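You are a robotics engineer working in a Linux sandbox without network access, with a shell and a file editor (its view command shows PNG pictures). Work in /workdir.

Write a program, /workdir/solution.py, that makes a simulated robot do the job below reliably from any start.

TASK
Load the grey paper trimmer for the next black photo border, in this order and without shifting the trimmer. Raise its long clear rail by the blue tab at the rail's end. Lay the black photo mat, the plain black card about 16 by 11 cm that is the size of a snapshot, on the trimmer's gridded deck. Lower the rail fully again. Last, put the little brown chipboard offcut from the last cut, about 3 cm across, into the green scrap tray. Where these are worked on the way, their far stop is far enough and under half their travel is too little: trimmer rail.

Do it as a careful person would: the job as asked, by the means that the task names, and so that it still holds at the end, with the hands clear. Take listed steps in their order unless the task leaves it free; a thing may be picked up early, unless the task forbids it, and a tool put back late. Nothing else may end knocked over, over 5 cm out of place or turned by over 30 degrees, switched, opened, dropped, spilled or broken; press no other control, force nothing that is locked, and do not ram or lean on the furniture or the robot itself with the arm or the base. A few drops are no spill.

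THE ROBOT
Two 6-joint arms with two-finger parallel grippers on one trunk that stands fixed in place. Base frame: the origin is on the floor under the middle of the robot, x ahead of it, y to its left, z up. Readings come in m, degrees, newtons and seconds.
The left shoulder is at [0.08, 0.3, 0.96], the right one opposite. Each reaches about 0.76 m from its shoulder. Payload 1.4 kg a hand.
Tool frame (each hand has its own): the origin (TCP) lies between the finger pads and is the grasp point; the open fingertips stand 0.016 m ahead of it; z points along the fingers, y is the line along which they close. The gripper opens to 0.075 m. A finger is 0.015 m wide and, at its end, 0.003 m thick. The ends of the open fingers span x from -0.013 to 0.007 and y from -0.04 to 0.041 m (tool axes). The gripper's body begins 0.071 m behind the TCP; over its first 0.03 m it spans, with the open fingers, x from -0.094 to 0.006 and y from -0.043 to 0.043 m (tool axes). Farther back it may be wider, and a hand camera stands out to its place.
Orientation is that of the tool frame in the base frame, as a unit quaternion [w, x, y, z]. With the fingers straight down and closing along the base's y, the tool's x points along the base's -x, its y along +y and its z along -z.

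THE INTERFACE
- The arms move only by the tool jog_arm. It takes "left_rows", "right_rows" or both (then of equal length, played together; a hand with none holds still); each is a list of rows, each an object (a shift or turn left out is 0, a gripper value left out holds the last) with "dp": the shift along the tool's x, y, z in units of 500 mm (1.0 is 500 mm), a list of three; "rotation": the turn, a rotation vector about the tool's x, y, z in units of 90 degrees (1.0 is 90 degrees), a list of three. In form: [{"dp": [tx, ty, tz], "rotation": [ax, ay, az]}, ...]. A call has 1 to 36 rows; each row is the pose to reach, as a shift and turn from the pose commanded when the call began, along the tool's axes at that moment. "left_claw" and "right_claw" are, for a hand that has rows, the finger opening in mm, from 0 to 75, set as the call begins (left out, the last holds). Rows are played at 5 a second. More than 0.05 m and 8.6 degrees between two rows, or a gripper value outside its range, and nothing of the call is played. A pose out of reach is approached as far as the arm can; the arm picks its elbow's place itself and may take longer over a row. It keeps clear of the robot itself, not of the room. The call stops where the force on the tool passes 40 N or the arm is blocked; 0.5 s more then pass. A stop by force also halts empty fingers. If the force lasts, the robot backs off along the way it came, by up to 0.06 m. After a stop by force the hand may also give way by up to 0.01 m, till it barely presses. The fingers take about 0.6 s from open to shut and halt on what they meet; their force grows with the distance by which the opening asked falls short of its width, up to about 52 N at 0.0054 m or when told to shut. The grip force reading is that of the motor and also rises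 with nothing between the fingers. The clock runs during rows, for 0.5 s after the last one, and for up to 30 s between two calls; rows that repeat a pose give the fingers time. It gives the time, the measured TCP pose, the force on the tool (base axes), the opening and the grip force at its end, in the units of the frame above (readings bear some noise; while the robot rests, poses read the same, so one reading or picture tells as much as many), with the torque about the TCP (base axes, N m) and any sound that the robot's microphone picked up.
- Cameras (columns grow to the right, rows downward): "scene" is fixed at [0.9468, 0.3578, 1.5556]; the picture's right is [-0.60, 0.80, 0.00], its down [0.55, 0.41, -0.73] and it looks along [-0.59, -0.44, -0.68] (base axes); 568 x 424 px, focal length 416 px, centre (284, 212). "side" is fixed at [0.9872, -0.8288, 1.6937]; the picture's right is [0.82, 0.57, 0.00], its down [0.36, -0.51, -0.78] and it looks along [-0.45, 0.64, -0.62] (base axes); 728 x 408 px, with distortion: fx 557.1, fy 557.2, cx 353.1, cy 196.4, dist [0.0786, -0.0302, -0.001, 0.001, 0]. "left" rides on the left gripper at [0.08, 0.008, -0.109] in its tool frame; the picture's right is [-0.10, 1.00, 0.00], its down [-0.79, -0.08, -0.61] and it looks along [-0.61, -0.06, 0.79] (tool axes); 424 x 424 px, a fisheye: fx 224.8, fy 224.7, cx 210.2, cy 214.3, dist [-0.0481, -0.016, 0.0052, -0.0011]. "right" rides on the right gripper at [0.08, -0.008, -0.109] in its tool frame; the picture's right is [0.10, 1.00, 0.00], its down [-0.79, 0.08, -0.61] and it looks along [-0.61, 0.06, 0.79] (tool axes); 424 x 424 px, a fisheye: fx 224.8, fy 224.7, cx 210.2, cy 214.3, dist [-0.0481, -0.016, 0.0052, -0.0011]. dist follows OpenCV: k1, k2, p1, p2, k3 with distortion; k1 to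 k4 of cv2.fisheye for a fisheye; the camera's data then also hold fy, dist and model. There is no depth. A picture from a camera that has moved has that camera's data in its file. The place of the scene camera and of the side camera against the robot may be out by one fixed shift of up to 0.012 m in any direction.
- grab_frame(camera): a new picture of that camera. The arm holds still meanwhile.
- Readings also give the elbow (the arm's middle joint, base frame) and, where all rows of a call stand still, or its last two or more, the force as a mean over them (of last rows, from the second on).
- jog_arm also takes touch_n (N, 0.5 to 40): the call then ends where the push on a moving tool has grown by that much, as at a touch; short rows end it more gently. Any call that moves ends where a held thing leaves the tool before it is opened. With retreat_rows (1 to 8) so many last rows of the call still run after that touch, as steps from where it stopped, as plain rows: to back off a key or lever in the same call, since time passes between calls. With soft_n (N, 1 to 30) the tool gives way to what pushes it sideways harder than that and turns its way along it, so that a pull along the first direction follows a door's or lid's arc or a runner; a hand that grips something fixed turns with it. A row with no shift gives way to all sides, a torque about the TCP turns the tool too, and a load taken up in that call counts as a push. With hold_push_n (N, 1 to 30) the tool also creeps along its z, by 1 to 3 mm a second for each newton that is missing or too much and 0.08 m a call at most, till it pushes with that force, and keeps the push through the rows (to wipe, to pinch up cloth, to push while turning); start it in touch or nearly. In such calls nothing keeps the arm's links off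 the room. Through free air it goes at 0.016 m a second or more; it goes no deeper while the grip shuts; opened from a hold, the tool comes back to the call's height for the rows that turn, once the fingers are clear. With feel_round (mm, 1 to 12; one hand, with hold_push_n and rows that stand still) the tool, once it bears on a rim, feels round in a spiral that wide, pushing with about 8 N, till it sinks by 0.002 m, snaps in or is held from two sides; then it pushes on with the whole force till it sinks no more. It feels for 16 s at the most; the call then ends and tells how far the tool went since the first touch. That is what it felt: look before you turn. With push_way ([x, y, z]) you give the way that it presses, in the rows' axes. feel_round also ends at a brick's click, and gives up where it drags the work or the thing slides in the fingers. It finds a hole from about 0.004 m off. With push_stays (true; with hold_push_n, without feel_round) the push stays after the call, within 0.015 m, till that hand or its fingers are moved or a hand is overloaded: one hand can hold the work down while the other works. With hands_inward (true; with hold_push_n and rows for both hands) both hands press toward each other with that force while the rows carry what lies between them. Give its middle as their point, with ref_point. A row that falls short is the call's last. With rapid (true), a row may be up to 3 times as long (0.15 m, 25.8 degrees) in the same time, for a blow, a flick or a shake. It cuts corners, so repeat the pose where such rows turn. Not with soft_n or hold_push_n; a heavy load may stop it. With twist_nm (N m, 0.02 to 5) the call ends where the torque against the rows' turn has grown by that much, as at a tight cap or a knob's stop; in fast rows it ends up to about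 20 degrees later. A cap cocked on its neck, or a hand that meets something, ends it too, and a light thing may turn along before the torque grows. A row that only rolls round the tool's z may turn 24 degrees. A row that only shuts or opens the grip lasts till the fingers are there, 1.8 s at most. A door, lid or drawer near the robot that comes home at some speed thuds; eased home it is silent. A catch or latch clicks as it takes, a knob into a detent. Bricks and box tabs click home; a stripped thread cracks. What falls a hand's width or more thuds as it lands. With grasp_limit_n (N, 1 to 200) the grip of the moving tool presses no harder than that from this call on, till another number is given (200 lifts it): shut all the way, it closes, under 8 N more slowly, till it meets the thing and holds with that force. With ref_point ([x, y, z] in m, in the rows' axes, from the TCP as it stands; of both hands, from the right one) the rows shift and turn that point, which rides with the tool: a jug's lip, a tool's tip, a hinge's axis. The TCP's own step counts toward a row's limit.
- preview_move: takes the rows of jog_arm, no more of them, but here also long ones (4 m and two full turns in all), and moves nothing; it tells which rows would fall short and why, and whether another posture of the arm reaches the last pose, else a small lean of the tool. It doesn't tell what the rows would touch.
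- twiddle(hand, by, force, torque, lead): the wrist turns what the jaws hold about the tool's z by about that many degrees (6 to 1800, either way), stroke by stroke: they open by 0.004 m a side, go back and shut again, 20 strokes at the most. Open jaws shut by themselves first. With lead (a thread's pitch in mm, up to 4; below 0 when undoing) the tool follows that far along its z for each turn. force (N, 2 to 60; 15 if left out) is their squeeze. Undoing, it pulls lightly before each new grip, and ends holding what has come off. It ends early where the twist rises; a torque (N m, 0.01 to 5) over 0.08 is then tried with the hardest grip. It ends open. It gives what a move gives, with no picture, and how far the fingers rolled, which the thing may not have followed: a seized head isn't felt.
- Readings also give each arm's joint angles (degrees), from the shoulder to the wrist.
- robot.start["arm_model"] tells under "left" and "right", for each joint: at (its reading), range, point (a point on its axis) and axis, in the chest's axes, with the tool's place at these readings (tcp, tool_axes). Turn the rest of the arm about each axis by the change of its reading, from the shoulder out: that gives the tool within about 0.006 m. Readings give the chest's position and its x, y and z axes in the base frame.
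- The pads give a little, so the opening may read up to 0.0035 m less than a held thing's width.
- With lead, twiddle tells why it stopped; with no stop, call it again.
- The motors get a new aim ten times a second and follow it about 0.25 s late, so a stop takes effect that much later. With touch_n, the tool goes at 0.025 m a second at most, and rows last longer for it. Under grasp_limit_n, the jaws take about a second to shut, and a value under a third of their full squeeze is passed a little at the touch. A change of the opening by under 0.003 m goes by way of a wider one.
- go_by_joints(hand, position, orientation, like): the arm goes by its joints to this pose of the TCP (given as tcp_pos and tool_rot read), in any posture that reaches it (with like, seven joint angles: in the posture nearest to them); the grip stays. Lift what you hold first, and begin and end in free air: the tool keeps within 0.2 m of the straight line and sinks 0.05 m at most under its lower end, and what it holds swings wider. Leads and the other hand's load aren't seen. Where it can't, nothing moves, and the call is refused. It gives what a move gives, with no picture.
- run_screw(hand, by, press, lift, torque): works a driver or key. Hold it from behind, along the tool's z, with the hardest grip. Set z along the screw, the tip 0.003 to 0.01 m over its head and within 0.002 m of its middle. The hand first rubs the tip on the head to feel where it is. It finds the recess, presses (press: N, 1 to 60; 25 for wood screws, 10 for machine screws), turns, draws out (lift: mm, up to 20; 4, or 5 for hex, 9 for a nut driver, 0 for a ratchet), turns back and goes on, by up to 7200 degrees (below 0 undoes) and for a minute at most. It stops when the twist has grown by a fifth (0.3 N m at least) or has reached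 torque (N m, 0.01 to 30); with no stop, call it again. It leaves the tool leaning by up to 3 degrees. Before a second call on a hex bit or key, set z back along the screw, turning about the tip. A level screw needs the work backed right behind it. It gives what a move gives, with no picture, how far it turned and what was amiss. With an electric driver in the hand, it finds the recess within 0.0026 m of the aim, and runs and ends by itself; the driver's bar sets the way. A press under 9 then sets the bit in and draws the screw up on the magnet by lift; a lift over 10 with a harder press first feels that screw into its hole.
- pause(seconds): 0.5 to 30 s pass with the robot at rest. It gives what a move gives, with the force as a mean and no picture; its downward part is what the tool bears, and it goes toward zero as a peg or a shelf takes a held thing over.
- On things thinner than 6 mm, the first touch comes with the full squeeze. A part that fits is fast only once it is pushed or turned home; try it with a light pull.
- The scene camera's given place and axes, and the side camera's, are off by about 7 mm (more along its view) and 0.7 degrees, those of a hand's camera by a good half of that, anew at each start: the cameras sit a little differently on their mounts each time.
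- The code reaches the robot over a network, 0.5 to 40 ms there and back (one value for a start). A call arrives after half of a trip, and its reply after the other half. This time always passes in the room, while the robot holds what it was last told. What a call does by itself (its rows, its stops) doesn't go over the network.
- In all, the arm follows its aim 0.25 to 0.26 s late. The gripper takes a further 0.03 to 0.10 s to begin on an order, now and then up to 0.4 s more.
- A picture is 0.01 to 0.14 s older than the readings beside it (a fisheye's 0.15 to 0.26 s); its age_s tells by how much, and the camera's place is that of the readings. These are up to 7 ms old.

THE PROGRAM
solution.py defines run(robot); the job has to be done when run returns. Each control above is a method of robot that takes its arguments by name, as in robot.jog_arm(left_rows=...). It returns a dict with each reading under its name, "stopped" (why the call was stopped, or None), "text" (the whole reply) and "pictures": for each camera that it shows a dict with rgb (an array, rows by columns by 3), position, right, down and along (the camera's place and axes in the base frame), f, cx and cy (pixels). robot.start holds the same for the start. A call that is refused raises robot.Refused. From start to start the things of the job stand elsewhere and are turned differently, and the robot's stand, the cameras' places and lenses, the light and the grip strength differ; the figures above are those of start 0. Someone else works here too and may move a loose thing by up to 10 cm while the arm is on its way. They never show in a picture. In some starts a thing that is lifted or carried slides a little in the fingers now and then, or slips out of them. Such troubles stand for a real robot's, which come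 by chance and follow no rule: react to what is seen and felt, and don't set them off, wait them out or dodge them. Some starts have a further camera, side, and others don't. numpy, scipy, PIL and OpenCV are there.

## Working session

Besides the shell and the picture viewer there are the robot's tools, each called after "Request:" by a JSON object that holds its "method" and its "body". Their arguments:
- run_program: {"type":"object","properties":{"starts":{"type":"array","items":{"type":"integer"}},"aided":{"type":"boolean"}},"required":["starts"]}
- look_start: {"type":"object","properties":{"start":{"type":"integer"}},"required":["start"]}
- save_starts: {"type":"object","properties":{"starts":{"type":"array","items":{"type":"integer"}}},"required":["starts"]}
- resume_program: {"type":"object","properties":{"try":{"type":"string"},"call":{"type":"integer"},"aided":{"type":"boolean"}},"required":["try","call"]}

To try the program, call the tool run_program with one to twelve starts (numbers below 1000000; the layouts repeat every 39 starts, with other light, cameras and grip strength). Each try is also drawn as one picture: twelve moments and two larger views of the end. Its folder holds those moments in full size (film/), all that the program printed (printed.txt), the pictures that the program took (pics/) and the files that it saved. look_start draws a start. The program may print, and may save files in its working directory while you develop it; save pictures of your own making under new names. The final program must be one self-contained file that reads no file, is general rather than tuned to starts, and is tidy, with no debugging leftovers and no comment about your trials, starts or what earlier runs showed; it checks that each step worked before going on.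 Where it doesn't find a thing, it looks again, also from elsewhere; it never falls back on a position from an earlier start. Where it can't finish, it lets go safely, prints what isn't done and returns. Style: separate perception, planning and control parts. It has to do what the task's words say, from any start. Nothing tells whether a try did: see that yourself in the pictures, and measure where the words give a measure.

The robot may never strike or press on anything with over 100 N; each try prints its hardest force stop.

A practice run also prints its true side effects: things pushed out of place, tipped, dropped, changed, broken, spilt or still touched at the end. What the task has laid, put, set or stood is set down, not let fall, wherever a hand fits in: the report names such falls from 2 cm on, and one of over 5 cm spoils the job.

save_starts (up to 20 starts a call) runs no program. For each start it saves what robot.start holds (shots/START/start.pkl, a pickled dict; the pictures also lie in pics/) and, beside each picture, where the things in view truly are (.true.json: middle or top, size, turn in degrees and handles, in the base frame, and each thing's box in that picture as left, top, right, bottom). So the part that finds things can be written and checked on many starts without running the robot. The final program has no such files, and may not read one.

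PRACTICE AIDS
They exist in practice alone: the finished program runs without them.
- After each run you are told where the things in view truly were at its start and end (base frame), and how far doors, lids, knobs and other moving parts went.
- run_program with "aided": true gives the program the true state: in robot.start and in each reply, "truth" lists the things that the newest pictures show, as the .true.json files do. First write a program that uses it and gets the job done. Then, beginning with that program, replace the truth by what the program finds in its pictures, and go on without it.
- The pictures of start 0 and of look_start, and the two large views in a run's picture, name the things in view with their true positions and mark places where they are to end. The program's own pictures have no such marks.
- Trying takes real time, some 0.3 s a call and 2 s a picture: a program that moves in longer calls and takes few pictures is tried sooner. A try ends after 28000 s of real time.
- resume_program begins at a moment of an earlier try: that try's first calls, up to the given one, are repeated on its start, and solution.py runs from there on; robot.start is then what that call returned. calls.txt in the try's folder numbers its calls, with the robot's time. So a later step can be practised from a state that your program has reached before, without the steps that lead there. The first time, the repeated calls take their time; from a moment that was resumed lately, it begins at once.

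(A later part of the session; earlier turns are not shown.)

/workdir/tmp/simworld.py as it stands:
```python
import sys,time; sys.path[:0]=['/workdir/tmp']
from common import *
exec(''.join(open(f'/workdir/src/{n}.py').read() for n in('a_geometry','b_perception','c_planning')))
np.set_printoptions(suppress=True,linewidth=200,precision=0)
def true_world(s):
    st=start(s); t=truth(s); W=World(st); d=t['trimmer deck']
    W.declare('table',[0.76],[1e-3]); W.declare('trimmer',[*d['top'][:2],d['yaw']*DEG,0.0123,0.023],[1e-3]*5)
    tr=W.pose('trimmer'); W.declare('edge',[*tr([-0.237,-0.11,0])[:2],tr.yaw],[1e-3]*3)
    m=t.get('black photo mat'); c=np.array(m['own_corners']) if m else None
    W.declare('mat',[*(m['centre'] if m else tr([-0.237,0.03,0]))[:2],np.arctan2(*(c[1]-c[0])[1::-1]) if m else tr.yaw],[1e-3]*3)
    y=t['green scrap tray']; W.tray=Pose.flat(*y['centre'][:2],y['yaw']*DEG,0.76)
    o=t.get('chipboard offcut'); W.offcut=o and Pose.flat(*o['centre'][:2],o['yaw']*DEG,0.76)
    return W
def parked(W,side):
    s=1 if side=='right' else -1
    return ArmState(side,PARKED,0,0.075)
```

```bash
cd /workdir && cat src/b_perception.py
```

```text
# ======================================================================================
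# Perception
# ======================================================================================

# Points of an outline: where they lie, which way the outline runs there, which way is
# out, the change of colour on the way out, and whether it is a thin line or a border.
Edges = namedtuple("Edges", "points along outward colour thin")

# What the readings say of an arm: its joints, the side on which each joint's slack
# lies, and the finger opening.
ArmState = namedtuple("ArmState", "side q slack opening")

BRIGHTER, DARKER, LESS_BLUE = (0.45, 0.35, 0.2), (-0.45, -0.35, -0.2), (1.0, 0.0, -1.0)


def edge(a, b, outward, colour, thin=False, spacing=0.005):
    a, b = np.array(a, float), np.array(b, float)
    n = max(3, int(np.linalg.norm(b - a) / spacing))
    rows = [np.tile(value, (n, 1)) for value in (unit(b - a), unit(outward), colour)]
    return Edges(np.linspace(a, b, n + 2)[1:-1], *rows, np.full(n, thin))


def joined(parts):
    return Edges(*map(np.concatenate, zip(*parts)))


def picked(edges, keep):
    return Edges(*(field[keep] for field in edges))


def outline(corners, colours):
    """The sides of an anticlockwise polygon, with one change of colour for each."""
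    sides = zip(corners, np.roll(corners, -1, 0), colours)
    return joined([edge(a, b, cross(b - a, UP), colour) for a, b, colour in sides])


def deck_edges():
    colours = [(0, -0.3, -0.7), (0.3, 0, -1), (0, -1, 0), DARKER]
    return joined([outline(rectangle(DECK_X, DECK_Y), colours),
                   outline(rectangle(LABEL_X, LABEL_Y), [BRIGHTER] * 4)])


def tab_edges():
    return outline(rectangle(TAB_X, TAB_Y, TAB_Z[1]), [LESS_BLUE] * 4)


def grid_edges():
    return joined([edge([-0.09, y, 0], [0.045, y, 0], [0, 1, 0], BRIGHTER, True, 0.012)
                   for y in INCH_LINES_Y])


def mat_edges():
    edges = outline(centred_rectangle(MAT_SIZE), [BRIGHTER] * 4)
    edges.points[:, 2] = 0.0003 + MAT_BOW * (1 - (2 * edges.points[:, 0] / MAT_SIZE[0]) ** 2)
    return edges


def finger_edges(opening):
    """The fingers' outer contours as the hand camera sees them."""
    profile = np.array([[4.0, 15], [5.5, 6.3], [7.6, -5.2], [10.8, -15.5], [16.8, -30]]) / 1000
    parts = []
    for side in (-1, 1):
        points = [[0.004, FINGERTIP[1] + side * (opening / 2 + t), z] for t, z in profile]
        parts += [edge(a, b, [0, side, 0], BRIGHTER, spacing=0.002)
                  for a, b in zip(points, points[1:])]
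    return joined(parts)


def sample(image, pixels, interpolation=cv2.INTER_LINEAR):
    """The image's values at a two-dimensional array of pixel positions."""
    pixels = np.nan_to_num(pixels).clip(-9, 9999).astype(np.float32)
    return cv2.remap(image, pixels[..., 0], pixels[..., 1], interpolation)


def chroma(rgb):
    return -np.diff(np.log(rgb), axis=-1)


class View:
    """One picture, with its lens, its camera's pose and the state of the arm."""

    def __init__(self, name, picture, arm_state):
        self.name, self.arm = name, arm_state
        axes = np.column_stack([picture["right"], picture["down"], picture["along"]])
        self.stated = Pose(picture["position"], Rotation.from_matrix(axes).as_matrix())
        self.pose = self.stated
        self.focal = np.array([picture["f"], picture.get("fy", picture["f"])])
        self.centre = np.array([picture["cx"], picture["cy"]]) - 0.5
        self.fisheye = picture.get("model") == "fisheye"
        self.dist = np.r_[picture.get("dist", []), np.zeros(5)]
        self.on_hand = name in SIDES
        self.spheres, self.confirmed = [], []
        self.free = np.zeros(picture["rgb"].shape[:2], np.uint8)
        self.free[3:-3, 3:-3] = 1
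        if self.fisheye:
            rows, columns = np.indices(self.free.shape)
            radius = np.hypot(columns - self.centre[0], rows - self.centre[1])
            self.free[radius > self.focal[0]] = 0
        rgb = picture["rgb"].astype(np.float32) + 1
        self.rgb = rgb / np.float32(np.percentile(rgb[self.free > 0].mean(-1), 75))
        self.tones = cv2.GaussianBlur(np.sqrt(0.45 * self.rgb + 0.01), (0, 0), 0.8)
        hues = chroma(self.rgb[(self.free > 0) & (self.rgb[..., 0] > 0.5)])
        warmth = hues.sum(1) * (hues[:, 1] > 0)
        self.wood = np.median(hues[warmth >= 0.6 * np.percentile(warmth, 90)], axis=0)

    def unlike_wood(self, rgb):
        """How far colours are from that of the wood, which is also the chipboard's."""
        return np.linalg.norm(chroma(rgb) - self.wood, axis=-1) + (rgb[..., 0] < 0.3)

    def pixels(self, points):
        """Where points given in the camera's frame appear."""
        k, xy, depth = self.dist, points[..., :2], points[..., 2:]
        if self.fisheye:
            r = np.linalg.norm(xy, axis=-1, keepdims=True) + 1e-12
            a = np.arctan2(r, depth)
            xy = xy / r * a * np.polyval([k[3], k[2], k[1], k[0], 1], np.minimum(a * a, 2))
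        else:
            xy = (xy / np.maximum(depth, 1e-3)).clip(-3, 3)
            r2 = np.minimum((xy * xy).sum(-1, keepdims=True), 1)
            tangential = np.array([k[3], k[2]])
            xy = (xy * (np.polyval([k[4], k[1], k[0], 1], r2) + 2 * (xy @ tangential)[..., None])
                  + r2 * tangential)
        return xy * self.focal + self.centre

    def project(self, points):
        return self.pixels(self.pose.local(points))

    def hide_own_gripper(self, mount):
        half = self.arm.opening / 2
        finger = np.array([[0.005, half - 0.001, 0.018], [0.005, half + 0.005, 0.018],
                           [0.009, half + 0.028, -0.06], [-0.02, half + 0.043, -0.06],
                           [-0.04, half + 0.035, -0.07], [-0.045, half - 0.007, -0.06]])
        cover = np.zeros_like(self.free)
        for side in (-1, 1):
            corners = self.pixels(mount.local(finger * [1, side, 1])).astype(np.int32)
            cv2.fillConvexPoly(cover, cv2.convexHull(corners), 1)
        left, top = (self.centre + self.focal * [-0.46, 0.34]).astype(int)
        cover[top:, left:left + int(self.focal[0])] = 1
        self.free[cv2.dilate(cover, np.ones((9, 9), np.uint8)) > 0] = 0

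    def sees(self, points):
        """Which points of a two-dimensional array are in view and not behind the robot."""
        seen = sample(self.free, self.project(points), cv2.INTER_NEAREST) > 0
        eye = self.pose.p
        rays = points - eye + 1e-9
        first, second = (BEAM_LOW - 0.003 - eye) / rays, (BEAM_HIGH + 0.003 - eye) / rays
        enters, leaves = np.minimum(first, second).max(-1), np.maximum(first, second).min(-1)
        seen &= ~((enters < leaves) & (enters < 1) & (leaves > 0))
        directions = unit(rays)
        for centre, radius in self.spheres:
            offset = centre - eye
            seen &= offset @ offset - (directions @ offset) ** 2 > radius ** 2
        return seen

    def colours(self, points):
        """The colours at a two-dimensional array of points, and where they can be seen."""
        return sample(self.rgb, self.project(points)).clip(0.01), self.sees(points)


class World:
    """A joint estimate, with its covariance, of the things' places and of the errors in
    the arm's readings and the cameras' mounts. Each picture refines all of it."""

    def __init__(self, start):
        self.kinematics = {side: Kinematics(start, side) for side in SIDES}
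        self.mounts = {side: read_pose(start, side).inverse()
                       @ View(side, start["pictures"][side], None).stated for side in SIDES}
        self.x, self.covariance, self.slots = np.zeros(0), np.zeros((0, 0)), {}
        self.rail_angle = 0.0
        self.mat_on_deck = False
        self.tray = self.offcut = None
        for side in SIDES:
            self.declare((side, "offsets"), np.zeros(6), [0.012, 0.02, 0.02, 0.035, 0.03, 0.03])
            self.declare((side, "sag"), np.zeros(6), [1e-5, 0.002, 0.002, 0.01, 0.01, 0.005])
            self.declare((side, "slack"), np.zeros(6), [0.003, 0.001, 0.001, 0.001, 0.002, 0.004])
            self.declare((side, "base"), np.zeros(6), [0.007] * 3 + [0.015] * 3)
            self.declare((side, "mount"), np.zeros(6), [0.002] * 3 + [0.004] * 3)
        for camera in ("scene", "side"):
            self.declare(camera, np.zeros(6), [0.006] * 3 + [0.007] * 3)
        self.declare("table", [start["chest position"][2] - 0.2], [0.02])

    def declare(self, name, value, sigma):
        """Add an unknown, or forget all that was known of it."""
        if name not in self.slots:
            self.slots[name] = slice(len(self.x), len(self.x) + len(value))
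            self.x = np.pad(self.x, (0, len(value)))
            self.covariance = np.pad(self.covariance, (0, len(value)))
        slot = self.slots[name]
        self.x[slot] = value
        self.covariance[slot, :] = self.covariance[:, slot] = 0
        self.loosen(name, sigma)

    def enter(self, name, value, sigma, views):
        """Take a thing in at a guessed place, if one of the views bears the guess out."""
        trial = copy.deepcopy(self)
        trial.declare(name, value, sigma)
        confirmed = any([trial.absorb(view, [name]) for view in views])
        if confirmed:
            self.x, self.covariance, self.slots = trial.x, trial.covariance, trial.slots
        return confirmed

    def loosen(self, name, sigma):
        self.covariance[self.slots[name], self.slots[name]] += np.diag(np.square(sigma))

    def over_trimmer(self, point):
        return outside(self.pose("trimmer").local(point), BASE_X, BASE_Y) < 0

    def ground(self, point):
        """The point of the table or of the deck that lies under a point."""
        return np.r_[point[:2], self.table_z + DECK_HEIGHT * self.over_trimmer(point)]

    def expect_mat(self, pose):
        self.mat_on_deck = self.over_trimmer(pose.p)
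        self.declare("mat", [*pose.p[:2], pose.yaw], [0.006, 0.006, 0.05])

    def value(self, name, x=None):
        return (self.x if x is None else x)[self.slots[name]]

    @property
    def table_z(self):
        return self.value("table")[0]

    def pose(self, name, x=None):
        """Where the trimmer, the mat or the table's edge (y into the table) lies."""
        value, table_z = self.value(name, x), self.value("table", x)[0]
        pose = Pose.flat(*value[:3], table_z)
        if name == "trimmer":
            return pose @ Pose(value[3] * UP, turn([value[4], 0, 0]))
        if name == "mat" and self.mat_on_deck:
            deck = self.pose("trimmer", x)
            return deck @ Pose.flat(*deck.local(pose.p)[:2], pose.yaw - deck.yaw)
        return pose

    def corrected(self, side, q, slack=0.0, x=None):
        """Where the tool truly is at these joint readings, where they say that it is, and a
        point on each joint's axis."""
        offsets, sag, play, base = (self.value((side, name), x)
                                    for name in ("offsets", "sag", "slack", "base"))
        tool, points, jacobian = self.kinematics[side].chain(q)
        torque = self.kinematics[side].weight_torques(tool, points, jacobian)
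        twist = jacobian @ (offsets + torque * sag + slack * play) + base
        twist[:3] += cross(base[3:], tool.p - points[0])
        return tool.nudged(twist), tool, points

    def tool(self, state, x=None):
        return self.corrected(state.side, state.q, state.slack, x)[0]

    def mount(self, side, x=None):
        return self.mounts[side].nudged(self.value((side, "mount"), x))

    def camera(self, view, x=None):
        if not view.on_hand:
            return view.stated.nudged(self.value(view.name, x))
        return self.tool(view.arm, x).nudged(self.value("wobble", x)) @ self.mount(view.name, x)

    def place_camera(self, view):
        if view.on_hand:
            self.declare("wobble", np.zeros(6), [0.0008] * 3 + [0.003] * 3)
        view.pose = self.camera(view)

    def edges_of(self, name, view):
        if name == "fingers":
            return finger_edges(view.arm.opening)
        if name == "mat":
            edges = mat_edges()
        elif name == "edge":
            edges = edge([-0.3, 0, 0], [0.5, 0, 0], [0, -1, 0], DARKER, spacing=0.008)
        else:
            edges = joined([deck_edges()] + [tab_edges()] * bool(self.rail_angle == 0)
                           + [grid_edges()] * view.on_hand)
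        points = self.pose(name)(edges.points)
        keep = view.sees(points[None])[0]
        if name == "edge":
            keep &= np.abs(self.pose("trimmer").local(points)[:, 0]) > 0.14
        if name != "mat" and "mat" in self.slots:
            keep &= (np.abs(self.pose("mat").local(points)[:, :2]) > MAT_SIZE / 2 + 0.01).any(1)
        return picked(edges, keep)

    def fit(self, view, names):
        """The estimate that best explains these things' outlines in the picture, or None."""
        self.place_camera(view)
        bodies = {name: self.edges_of(name, view) for name in names}
        bodies = {name: edges for name, edges in bodies.items() if len(edges.points) >= 10}
        return OutlineFit(self, view, bodies).best() if bodies else None

    def absorb(self, view, names):
        """Refine the estimate by a picture. Gives the things that were where expected."""
        names = [name for name in names if name in self.slots or name == "fingers"]
        while fit := self.fit(view, names):
            names = list(fit.agreement)
            worst = min(names, key=fit.agreement.get)
            if fit.agreement[worst] > 0.5:
                self.x, self.covariance = fit.x, fit.covariance
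                view.pose = self.camera(view)
                return names
            names.remove(worst)
        return []


Fit = namedtuple("Fit", "x covariance score agreement")


class OutlineFit:
    """Moves a World's estimate until the outlines of some things meet a picture's edges."""

    def __init__(self, world, view, bodies):
        self.world, self.view, self.bodies = world, view, bodies
        self.edges = joined(bodies.values())
        self.owner = np.repeat(list(bodies), [len(e.points) for e in bodies.values()])
        self.pixels = self.project(world.x)
        along = self.project(world.x, "along") - self.pixels
        outward = self.project(world.x, "outward") - self.pixels
        normals = unit(along)[:, ::-1] * [-1, 1]
        across = (normals * outward).sum(1)
        self.normals = normals * np.sign(across)[:, None]
        resolved = np.abs(across) > np.where(self.edges.thin, 0.5, 0.12)
        self.weights = np.linalg.norm(along, axis=1).clip(0.2, 1) * resolved
        steps = [self.project(world.x + 1e-6 * e) - self.pixels for e in np.eye(len(world.x))]
        self.slopes = np.stack(steps, -1) / 1e-6
        self.jacobian = np.einsum("pi,pin->pn", self.normals, self.slopes)

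    def project(self, x, millimetre_step=None):
        camera, pixels = self.world.camera(self.view, x), []
        for name, edges in self.bodies.items():
            points = edges.points
< truncated lines 326-336 >
... = ((self.jacobian @ self.world.covariance) * self.jacobian).sum(1)
        seeds = [self.world.x] + (self.likely_seeds() if np.percentile(variance, 85) > 9 else [])
        return max(map(self.refine, seeds), key=lambda fit: fit.score)

    def likely_seeds(self, count=6):
        """Random draws from the estimate whose outlines lie best on the blurred picture."""
        root = np.linalg.cholesky(self.world.covariance + 1e-14 * np.eye(len(self.world.x)))
        draws = 1.3 * np.random.default_rng(0).normal(size=(4000, len(root))) @ root.T
        use = np.flatnonzero(~self.edges.thin)[::2]
        pixels = self.pixels[use] + np.tensordot(draws, self.slopes[use], (1, 2))
        blurred, step = cv2.GaussianBlur(self.view.tones, (0, 0), 2), 3 * self.normals[use]
        change = sample(blurred, pixels + step) - sample(blurred, pixels - step)
        scores = (change * self.edges.colour[use]).sum(-1).clip(-0.03, 0.08) @ self.weights[use]
        return list(self.world.x + draws[np.argsort(-scores)[:count]])

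    def offsets(self, x, reach):
        """How far out the picture's edge lies from each point, and whether there is one."""
        steps = np.arange(-reach - 2, reach + 2.01, 0.5)
        pixels = self.project(x)[:, None] + self.normals[:, None] * steps[:, None]
        tone = (sample(self.view.tones, pixels) * self.edges.colour[:, None]).sum(-1)
        border = tone[:, 4:-2] - tone[:, 2:-4]
        line = np.minimum(tone[:, 6:], tone[:, :-6]) - tone[:, 3:-3]
        strength, steps = np.where(self.edges.thin[:, None], 2 * line, border), steps[3:-3]
        peak = np.argmax(strength * np.exp(-0.5 * (steps / reach) ** 2), 1)
        inner = peak.clip(1, len(steps) - 2)
        before, top, after = (strength[np.arange(len(peak)), inner + i] for i in (-1, 0, 1))
        between = (0.5 * (before - after) / (before - 2 * top + after - 1e-9)).clip(-1, 1)
        return steps[inner] + 0.5 * between, (peak == inner) & (top > 0.01)

    def refine(self, x):
        prior, J = np.linalg.inv(self.world.covariance), self.jacobian
        for reach in (8, 5, 3, 2):
            offsets, found = self.offsets(x, reach)
            noise, step = max(reach / 4, 0.6), np.zeros_like(x)
            for _ in range(4):
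                trust = found * self.weights / (1 + ((offsets - J @ step) / noise) ** 2) ** 2
                weighted = J.T * (0.2 * trust / noise ** 2)
                information = weighted @ J + prior
                step = np.linalg.solve(information, weighted @ offsets - prior @ (x - self.world.x))
            x = x + step
        offsets, found = self.offsets(x, 3)
        agrees = self.weights * (found & (np.abs(offsets) < 1.2))
        agreement = {name: agrees[self.owner == name].sum()
                     / (self.weights[self.owner == name].sum() + 1e-9) for name in self.bodies}
        surprise = (x - self.world.x) @ prior @ (x - self.world.x)
        covariance = np.linalg.inv(information)
        return Fit(x, (covariance + covariance.T) / 2, agrees.sum() - 0.3 * surprise, agreement)


class Plan:
    """A square map of a level plane, on which flat shapes are matched."""

    def __init__(self, centre, z, radius, cell):
        ticks = cell * np.arange(-round(radius / cell), round(radius / cell) + 1)
        x, y = np.meshgrid(centre[0] + ticks, centre[1] + ticks)
        self.points, self.cell = np.stack([x, y, np.full_like(x, z)], -1), cell

    def vote(self, views, test):
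        """From 1, where the colour passes the test in all views, to -1; 0 where unseen."""
        total = count = np.zeros(self.points.shape[:2])
        for view in views:
            rgb, seen = view.colours(self.points)
            total, count = total + seen * (2.0 * test(rgb) - 1), count + seen
        return (total / np.maximum(count, 1)).astype(np.float32)

    def stencils(self, size, yaw, rim):
        """Averaging kernels for the inside of a rectangle and for a band round it."""
        half = int((np.hypot(*size) / 2 + 1.5 * rim) / self.cell) + 1
        x, y = np.meshgrid(*[self.cell * np.arange(-half, half + 1)] * 2)
        c, s = np.cos(yaw), np.sin(yaw)
        out = np.maximum(np.abs(c * x + s * y) - size[0] / 2, np.abs(c * y - s * x) - size[1] / 2)
        return [(m / m.sum()).astype(np.float32) for m in (out < 0, (out > 0) & (out < rim))]

    def rectangles(self, votes, size, rim, count=1):
        """The rectangles best filled with votes and free of them round about: (score, pose)."""
        yaws, scores = np.arange(0, 180, 4) * DEG, []
        for yaw in yaws:
            inside, band = self.stencils(size, yaw, rim)
            scores.append(cv2.filter2D(votes, -1, (inside - band) / 2,
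                                       borderType=cv2.BORDER_CONSTANT))
        return self.peaks(np.array(scores), yaws, count, min(size) / 2)

    def peaks(self, scores, yaws, count, apart):
        best, found = scores.max(0), []
        for _ in range(count):
            cell = np.unravel_index(np.argmax(best), best.shape)
            x, y, z = self.points[cell]
            found.append((best[cell], Pose.flat(x, y, yaws[np.argmax(scores[:, *cell])], z)))
            best[np.linalg.norm(self.points - [x, y, z], axis=-1) < apart] = -np.inf
        return found


def is_grid(rgb):
    light = np.log(rgb.mean(-1))
    pattern = cv2.blur(np.abs(light - cv2.blur(light, (3, 3))), (5, 5))
    smooth = cv2.blur(rgb, (3, 3))
    return (smooth.max(-1) < 1.28 * smooth.min(-1)) & (light > -0.7) & (pattern > 0.008)


def is_black(rgb):
    return rgb.max(-1) < 0.42


def is_green(rgb):
    red, green, blue = np.moveaxis(rgb, -1, 0)
    return (green > 1.17 * red) & (blue > 0.7 * green) & (blue < 1.1 * green) & (green > 0.2)


def find_trimmer(world, views):
    """Enter the trimmer into the estimate, if one of the views shows it."""
    plan = Plan([0.4, 0.0], world.table_z + DECK_HEIGHT, 0.75, 0.004)
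    size, sigma = [np.ptp(DECK_X), np.ptp(DECK_Y)], [0.012, 0.012, 0.05, 0.001, 0.015]
    trial, trials = copy.deepcopy(world), []
    for _, guess in plan.rectangles(plan.vote(views, is_grid), size, 0.03, count=2):
        for yaw in (guess.yaw, guess.yaw + np.pi):
            value = [*guess.p[:2], yaw, DECK_HEIGHT, 0.0]
            trial.declare("trimmer", value, sigma)
            fits = [trial.fit(view, ["trimmer"]) for view in views]
            trials.append((sum(fit.score for fit in fits if fit), value))
    return world.enter("trimmer", max(trials)[1], sigma, views)


def find_mat(world, views):
    """Enter the mat into the estimate, if the views show a black card of just its size."""
    trimmer = world.pose("trimmer")
    plan = Plan(trimmer.p, world.table_z + DECK_HEIGHT / 2, 0.55, 0.003)
    for score, guess in plan.rectangles(plan.vote(views, is_black), MAT_SIZE, 0.015, count=3):
        trial = copy.deepcopy(world)
        trial.expect_mat(guess)
        fits = [fit for view in views if score > 0.45 and (fit := trial.fit(view, ["mat"]))]
        if fits and max(fits, key=lambda fit: fit.score).agreement["mat"] > 0.75 or score > 0.8:
            world.expect_mat(guess)
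            for view in views:
                world.absorb(view, ["mat"])
            return True
    return False


def find_table_edge(world, views):
    """Enter the table's edge on the side of the rail's tab into the estimate."""
    trimmer, mat = world.pose("trimmer"), world.pose("mat")
    lengths, depths = np.arange(-0.3, 0.6, 0.01), np.arange(-0.4, 0.03, 0.002)
    grid = np.stack([*np.meshgrid(lengths, depths), np.zeros((len(depths), len(lengths)))], -1)
    trials = []
    for yaw in trimmer.yaw + np.arange(-25, 25.1, 0.5) * DEG:
        frame = Pose.flat(*mat.p[:2], yaw, world.table_z)
        total = count = 0
        for view in views:
            rgb, seen = view.colours(frame(grid))
            wood = (rgb[..., 0] > 1.2 * rgb[..., 2]) & (rgb[..., 1] > rgb[..., 2])
            light, usable = np.log(rgb.mean(-1)), seen[4:] & seen[:-4]
            rise = (light[4:] - light[:-4]).clip(-0.2, 0.2) / 0.2
            total, count = total + (rise * usable * wood[4:]).sum(1), count + usable.sum(1)
        scores = total / (count + 20)
        trials.append((scores.max(), *frame([0, depths[scores.argmax() + 2], 0])[:2], yaw))
    return world.enter("edge", max(trials)[1:], [0.005, 0.005, 0.015], views)


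def find_tray(world, views):
    """Enter the tray where its outline, as each view would see it, is green."""
    plan = Plan(world.pose("trimmer").p, world.table_z + TRAY_HEIGHT / 2, 0.7, 0.004)
    score, guess = plan.rectangles(plan.vote(views, is_green), TRAY_SIZE + 0.01, 0.02)[0]
    if score < 0.5:
        return False
    plan = Plan(guess.p, guess.p[2], 0.15, 0.001)
    votes = [plan.vote([view], is_green) for view in views]
    corners = np.vstack([centred_rectangle(TRAY_SIZE, z) for z in (0, TRAY_HEIGHT)])

    def cover(value):
        box, total = Pose.flat(*value, world.table_z)(corners), 0
        for view, vote in zip(views, votes):
            eye = view.pose.p
            shadow = eye + (box - eye) * ((guess.p[2] - eye[2]) / (box[:, 2:] - eye[2]))
            cells = ((shadow - plan.points[0, 0])[:, :2] / plan.cell).clip(-999, 999)
            hull = cv2.convexHull(np.round(cells * 16).astype(np.int32))
            total += vote[cv2.fillConvexPoly(np.zeros(vote.shape, np.uint8), hull, 1, 8, 4) > 0].sum()
        return total

    value = np.array([*guess.p[:2], guess.yaw])
    for step in (4, 4, 4, 2, 2, 1, 1):
        moves = np.array(list(itertools.product((0, -step, step), repeat=3))) * [0.001, 0.001, DEG]
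        value = max(value + moves, key=cover)
    world.tray = Pose.flat(*value, world.table_z)
    return True


def measure_rail(world, views):
    """The rail's angle at which its tab is bluer than all round it, or None."""
    trimmer, angles = world.pose("trimmer"), np.arange(-1, 103, 0.2) * DEG
    corners = np.vstack([rectangle(TAB_X, TAB_Y, z) for z in TAB_Z])
    tabs = np.array([rail_pose(trimmer, angle)(corners) for angle in angles])
    scores = np.zeros(len(angles))
    for view in views:
        blueness = np.log(view.tones[..., 2] / view.tones[..., 0])
        for i in np.flatnonzero(view.sees(tabs).all(1)):
            hull = cv2.convexHull(view.project(tabs[i]).astype(np.float32))[:, 0]
            sides, middle = np.roll(hull, -1, 0) - hull, hull.mean(0)
            rim = hull + np.linspace(0.1, 0.9, 5)[:, None, None] * sides
            inner = sample(blueness, middle + 0.6 * (rim - middle)).mean(0)
            outer = sample(blueness, rim + 2.5 * unit(sides[:, ::-1] * [1, -1])).mean(0)
            lengths = np.linalg.norm(sides, axis=1)
            scores[i] += (inner - outer).clip(-0.1, 0.08) @ lengths / np.sqrt(lengths.sum())
    best = np.flatnonzero(scores > 0.85 * scores.max())
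    return angles[best[np.abs(best - scores.argmax()) < 15]].mean() if scores.max() > 0.2 else None


def offcut_stencils(cell, yaw):
    """For each side of the offcut, a kernel that gives how much lighter it is outside."""
    half = int(0.019 / cell)
    points = np.stack(np.meshgrid(*[cell * np.arange(-half, half + 1)] * 2), -1)
    corners, kernels = OFFCUT_OUTLINE @ turn(yaw * UP)[:2, :2].T, []
    for a, b in zip(corners, np.roll(corners, -1, 0)):
        along, out = (points - (a + b) / 2) @ unit(b - a), (points - a) @ (unit(b - a)[::-1] * [1, -1])
        length = (0.5 + (0.46 * np.linalg.norm(b - a) - np.abs(along)) / cell).clip(0, 1)
        outer, inner = (length * np.exp(-0.5 * ((out - at) / 0.0007) ** 2) for at in (0.0018, -0.0007))
        kernels.append((outer / outer.sum() - inner / inner.sum()).astype(np.float32))
    return kernels


def offcut_likeness(plan, view, yaws):
    """How much each place of a plan looks like the offcut, for each of its turns. On the wood,
    whose colour it shares, all four sides have to show round a plain inside; on
    anything else its colour tells."""
    def mean(image, width):
        return cv2.blur(image.astype(np.float32), (int(width / plan.cell) | 1,) * 2)

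    def spread(image, width):
        return np.sqrt(np.abs(mean(image ** 2, width) - mean(image, width) ** 2))

    rgb = view.colours(plan.points)[0]
    brown, light = view.unlike_wood(mean(rgb, 0.003)) < 0.15, np.log(rgb @ np.float32([0.6, 0.4, 0]))
    doubt = (0.3 * (view.unlike_wood(mean(rgb, 0.009)) - 0.05).clip(0) + 0.2 * mean(~brown, 0.025)
             + (spread(light, 0.008) - 0.025).clip(0) + 0.3 * (spread(light, 0.025) - 0.1).clip(0))
    for yaw in yaws:
        sides = np.clip([cv2.filter2D(light, -1, kernel) for kernel in offcut_stencils(plan.cell, yaw)], -0.1, 0.08)
        inside, band = plan.stencils(OFFCUT_SIZE, yaw, 0.012)
        on_wood = (sides.min(0) + sides.mean(0)) / 2 - doubt
        elsewhere = 0.2 * (cv2.filter2D(brown.astype(np.float32), -1, inside - 2 * band) - 0.5)
        yield cv2.dilate(np.maximum(on_wood, elsewhere), np.ones((3, 3), np.uint8))


def offcut_candidates(world, views, centre, radius, count=1):
    """The places on the table that look most like the offcut: (likeness, pose)."""
    cell, step = (0.001, 10 * DEG) if radius > 0.05 else (0.0005, 3 * DEG)
    plan = Plan(centre, world.ground(centre)[2] + OFFCUT_THICKNESS / 2, radius + 0.012, cell)
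    yaws = np.arange(0, np.pi, step)
    on_table = world.pose("edge").local(plan.points)[..., 1] > 0
    total, weights = np.zeros((len(yaws), *on_table.shape), np.float32), 0.1
    for view in views:
        seen, rays = np.float32(view.sees(plan.points) & on_table), view.pose.p - plan.points
        sharpness = (0.045 * rays[..., 2] / np.linalg.norm(rays, axis=-1) ** 3).clip(0, 1)
        whole = cv2.blur(seen, (int(0.025 / cell),) * 2, borderType=cv2.BORDER_CONSTANT) > 0.93
        for layer, likeness in zip(total, offcut_likeness(plan, view, yaws)):
            layer += sharpness * whole * likeness
        weights = weights + sharpness * whole
    return plan.peaks(total / weights, yaws, count, 0.02)


def find_offcut(world, views, near, radius=0.025, least=0.035):
    """Enter the offcut, if the views show it near a point."""
    likeness, pose = offcut_candidates(world, views, near, radius)[0]
    if likeness > least:
        world.offcut = Pose(world.ground(pose.p), pose.R)
    return likeness > least


def find_offcut_in_tray(world, views):
    """Whether a view shows a brown patch of the offcut's size on the tray's floor."""
    plan = Plan(world.tray.p, world.table_z + TRAY_FLOOR, 0.12, 0.001)
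    on_floor = outside(world.tray.local(plan.points), *spans(TRAY_SIZE)) < 0.002
    for view in views:
        rgb, seen = view.colours(plan.points)
        brown = seen & (view.unlike_wood(cv2.blur(rgb, (3, 3))) < 0.23)
        count, patches = cv2.connectedComponents(np.uint8(brown))
        for patch in (patches == label for label in range(1, count)):
            if 0.35 < patch.sum() * plan.cell ** 2 / OFFCUT_SIZE.prod() < 2 and on_floor[patch].all():
                return True
    return False
```

```bash
cd /workdir/tmp && time OMP_NUM_THREADS=1 python t_all.py 0 1 2 6 8 10 11 15 21 2>&1 | cut -c1-260
```

```text
0: slide2 inc43 pathTrue carry flip1 held[52.  1. 32.] maxinc19 maxc0 top61 low27 dir-19 [(13, 113), (72, 47), (72, 49)] 34s rail30 rail32 open26 lean0 el54
1: slide2 inc43 pathTrue carry flip1 held[35.  1. 47.] maxinc21 maxc0 top53 low28 dir1 [(14, 136), (72, 88), (72, 89)] 23s rail42 rail43 open26 lean0 el134
2: slide2 inc52 pathTrue carry flip1 held[19.  1. 48.] maxinc23 maxc0 top63 low28 dir1 [(13, 125), (72, 69), (72, 71)] 42s rail41 rail42 open26 lean0 el79
6: slide2 inc34 pathTrue carry flip1 held[19.  1. 45.] maxinc27 maxc0 top54 low27 dir92 [(27, 49), (72, 67), (72, 61)] 9s rail72 rail80 open26 lean0 el140
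8: slide2 inc24 pathTrue carry flip1 held[ 2.  1. 43.] maxinc20 maxc0 top48 low26 dir1 [(13, 119), (72, 59), (72, 61)] 13s rail26 rail28 open26 lean19 el44
10: slide2 inc43 pathTrue carry flip1 held[ 2.  1. 46.] maxinc18 maxc0 top51 low27 dir1 [(13, 132), (72, 83), (72, 84)] 12s rail38 rail40 open26 lean0 el86
11: slide2 inc43 pathTrue carry flip1 held[ 2.  1. 46.] maxinc21 maxc0 top53 low26 dir1 [(13, 123), (72, 66), (72, 68)] 14s rail36 rail38 open26 lean0 el91
15: slide2 inc24 pathTrue carry flip-1 held[-34.   1.  52.] maxinc68 maxc0 top94 low27 dir-78 [(34, 80), (72, 102), (72, 96)] 219s rail67 rail76 open26 lean0 el130
21: slide2 inc34 pathTrue carry flip1 held[19.  1. 45.] maxinc19 maxc0 top49 low28 dir92 [(19, 47), (72, 68), (72, 62)] 10s rail55 rail66 open26 lean0 el120
real	5m22.668s
user	6m42.224s
sys	0m0.321s
```

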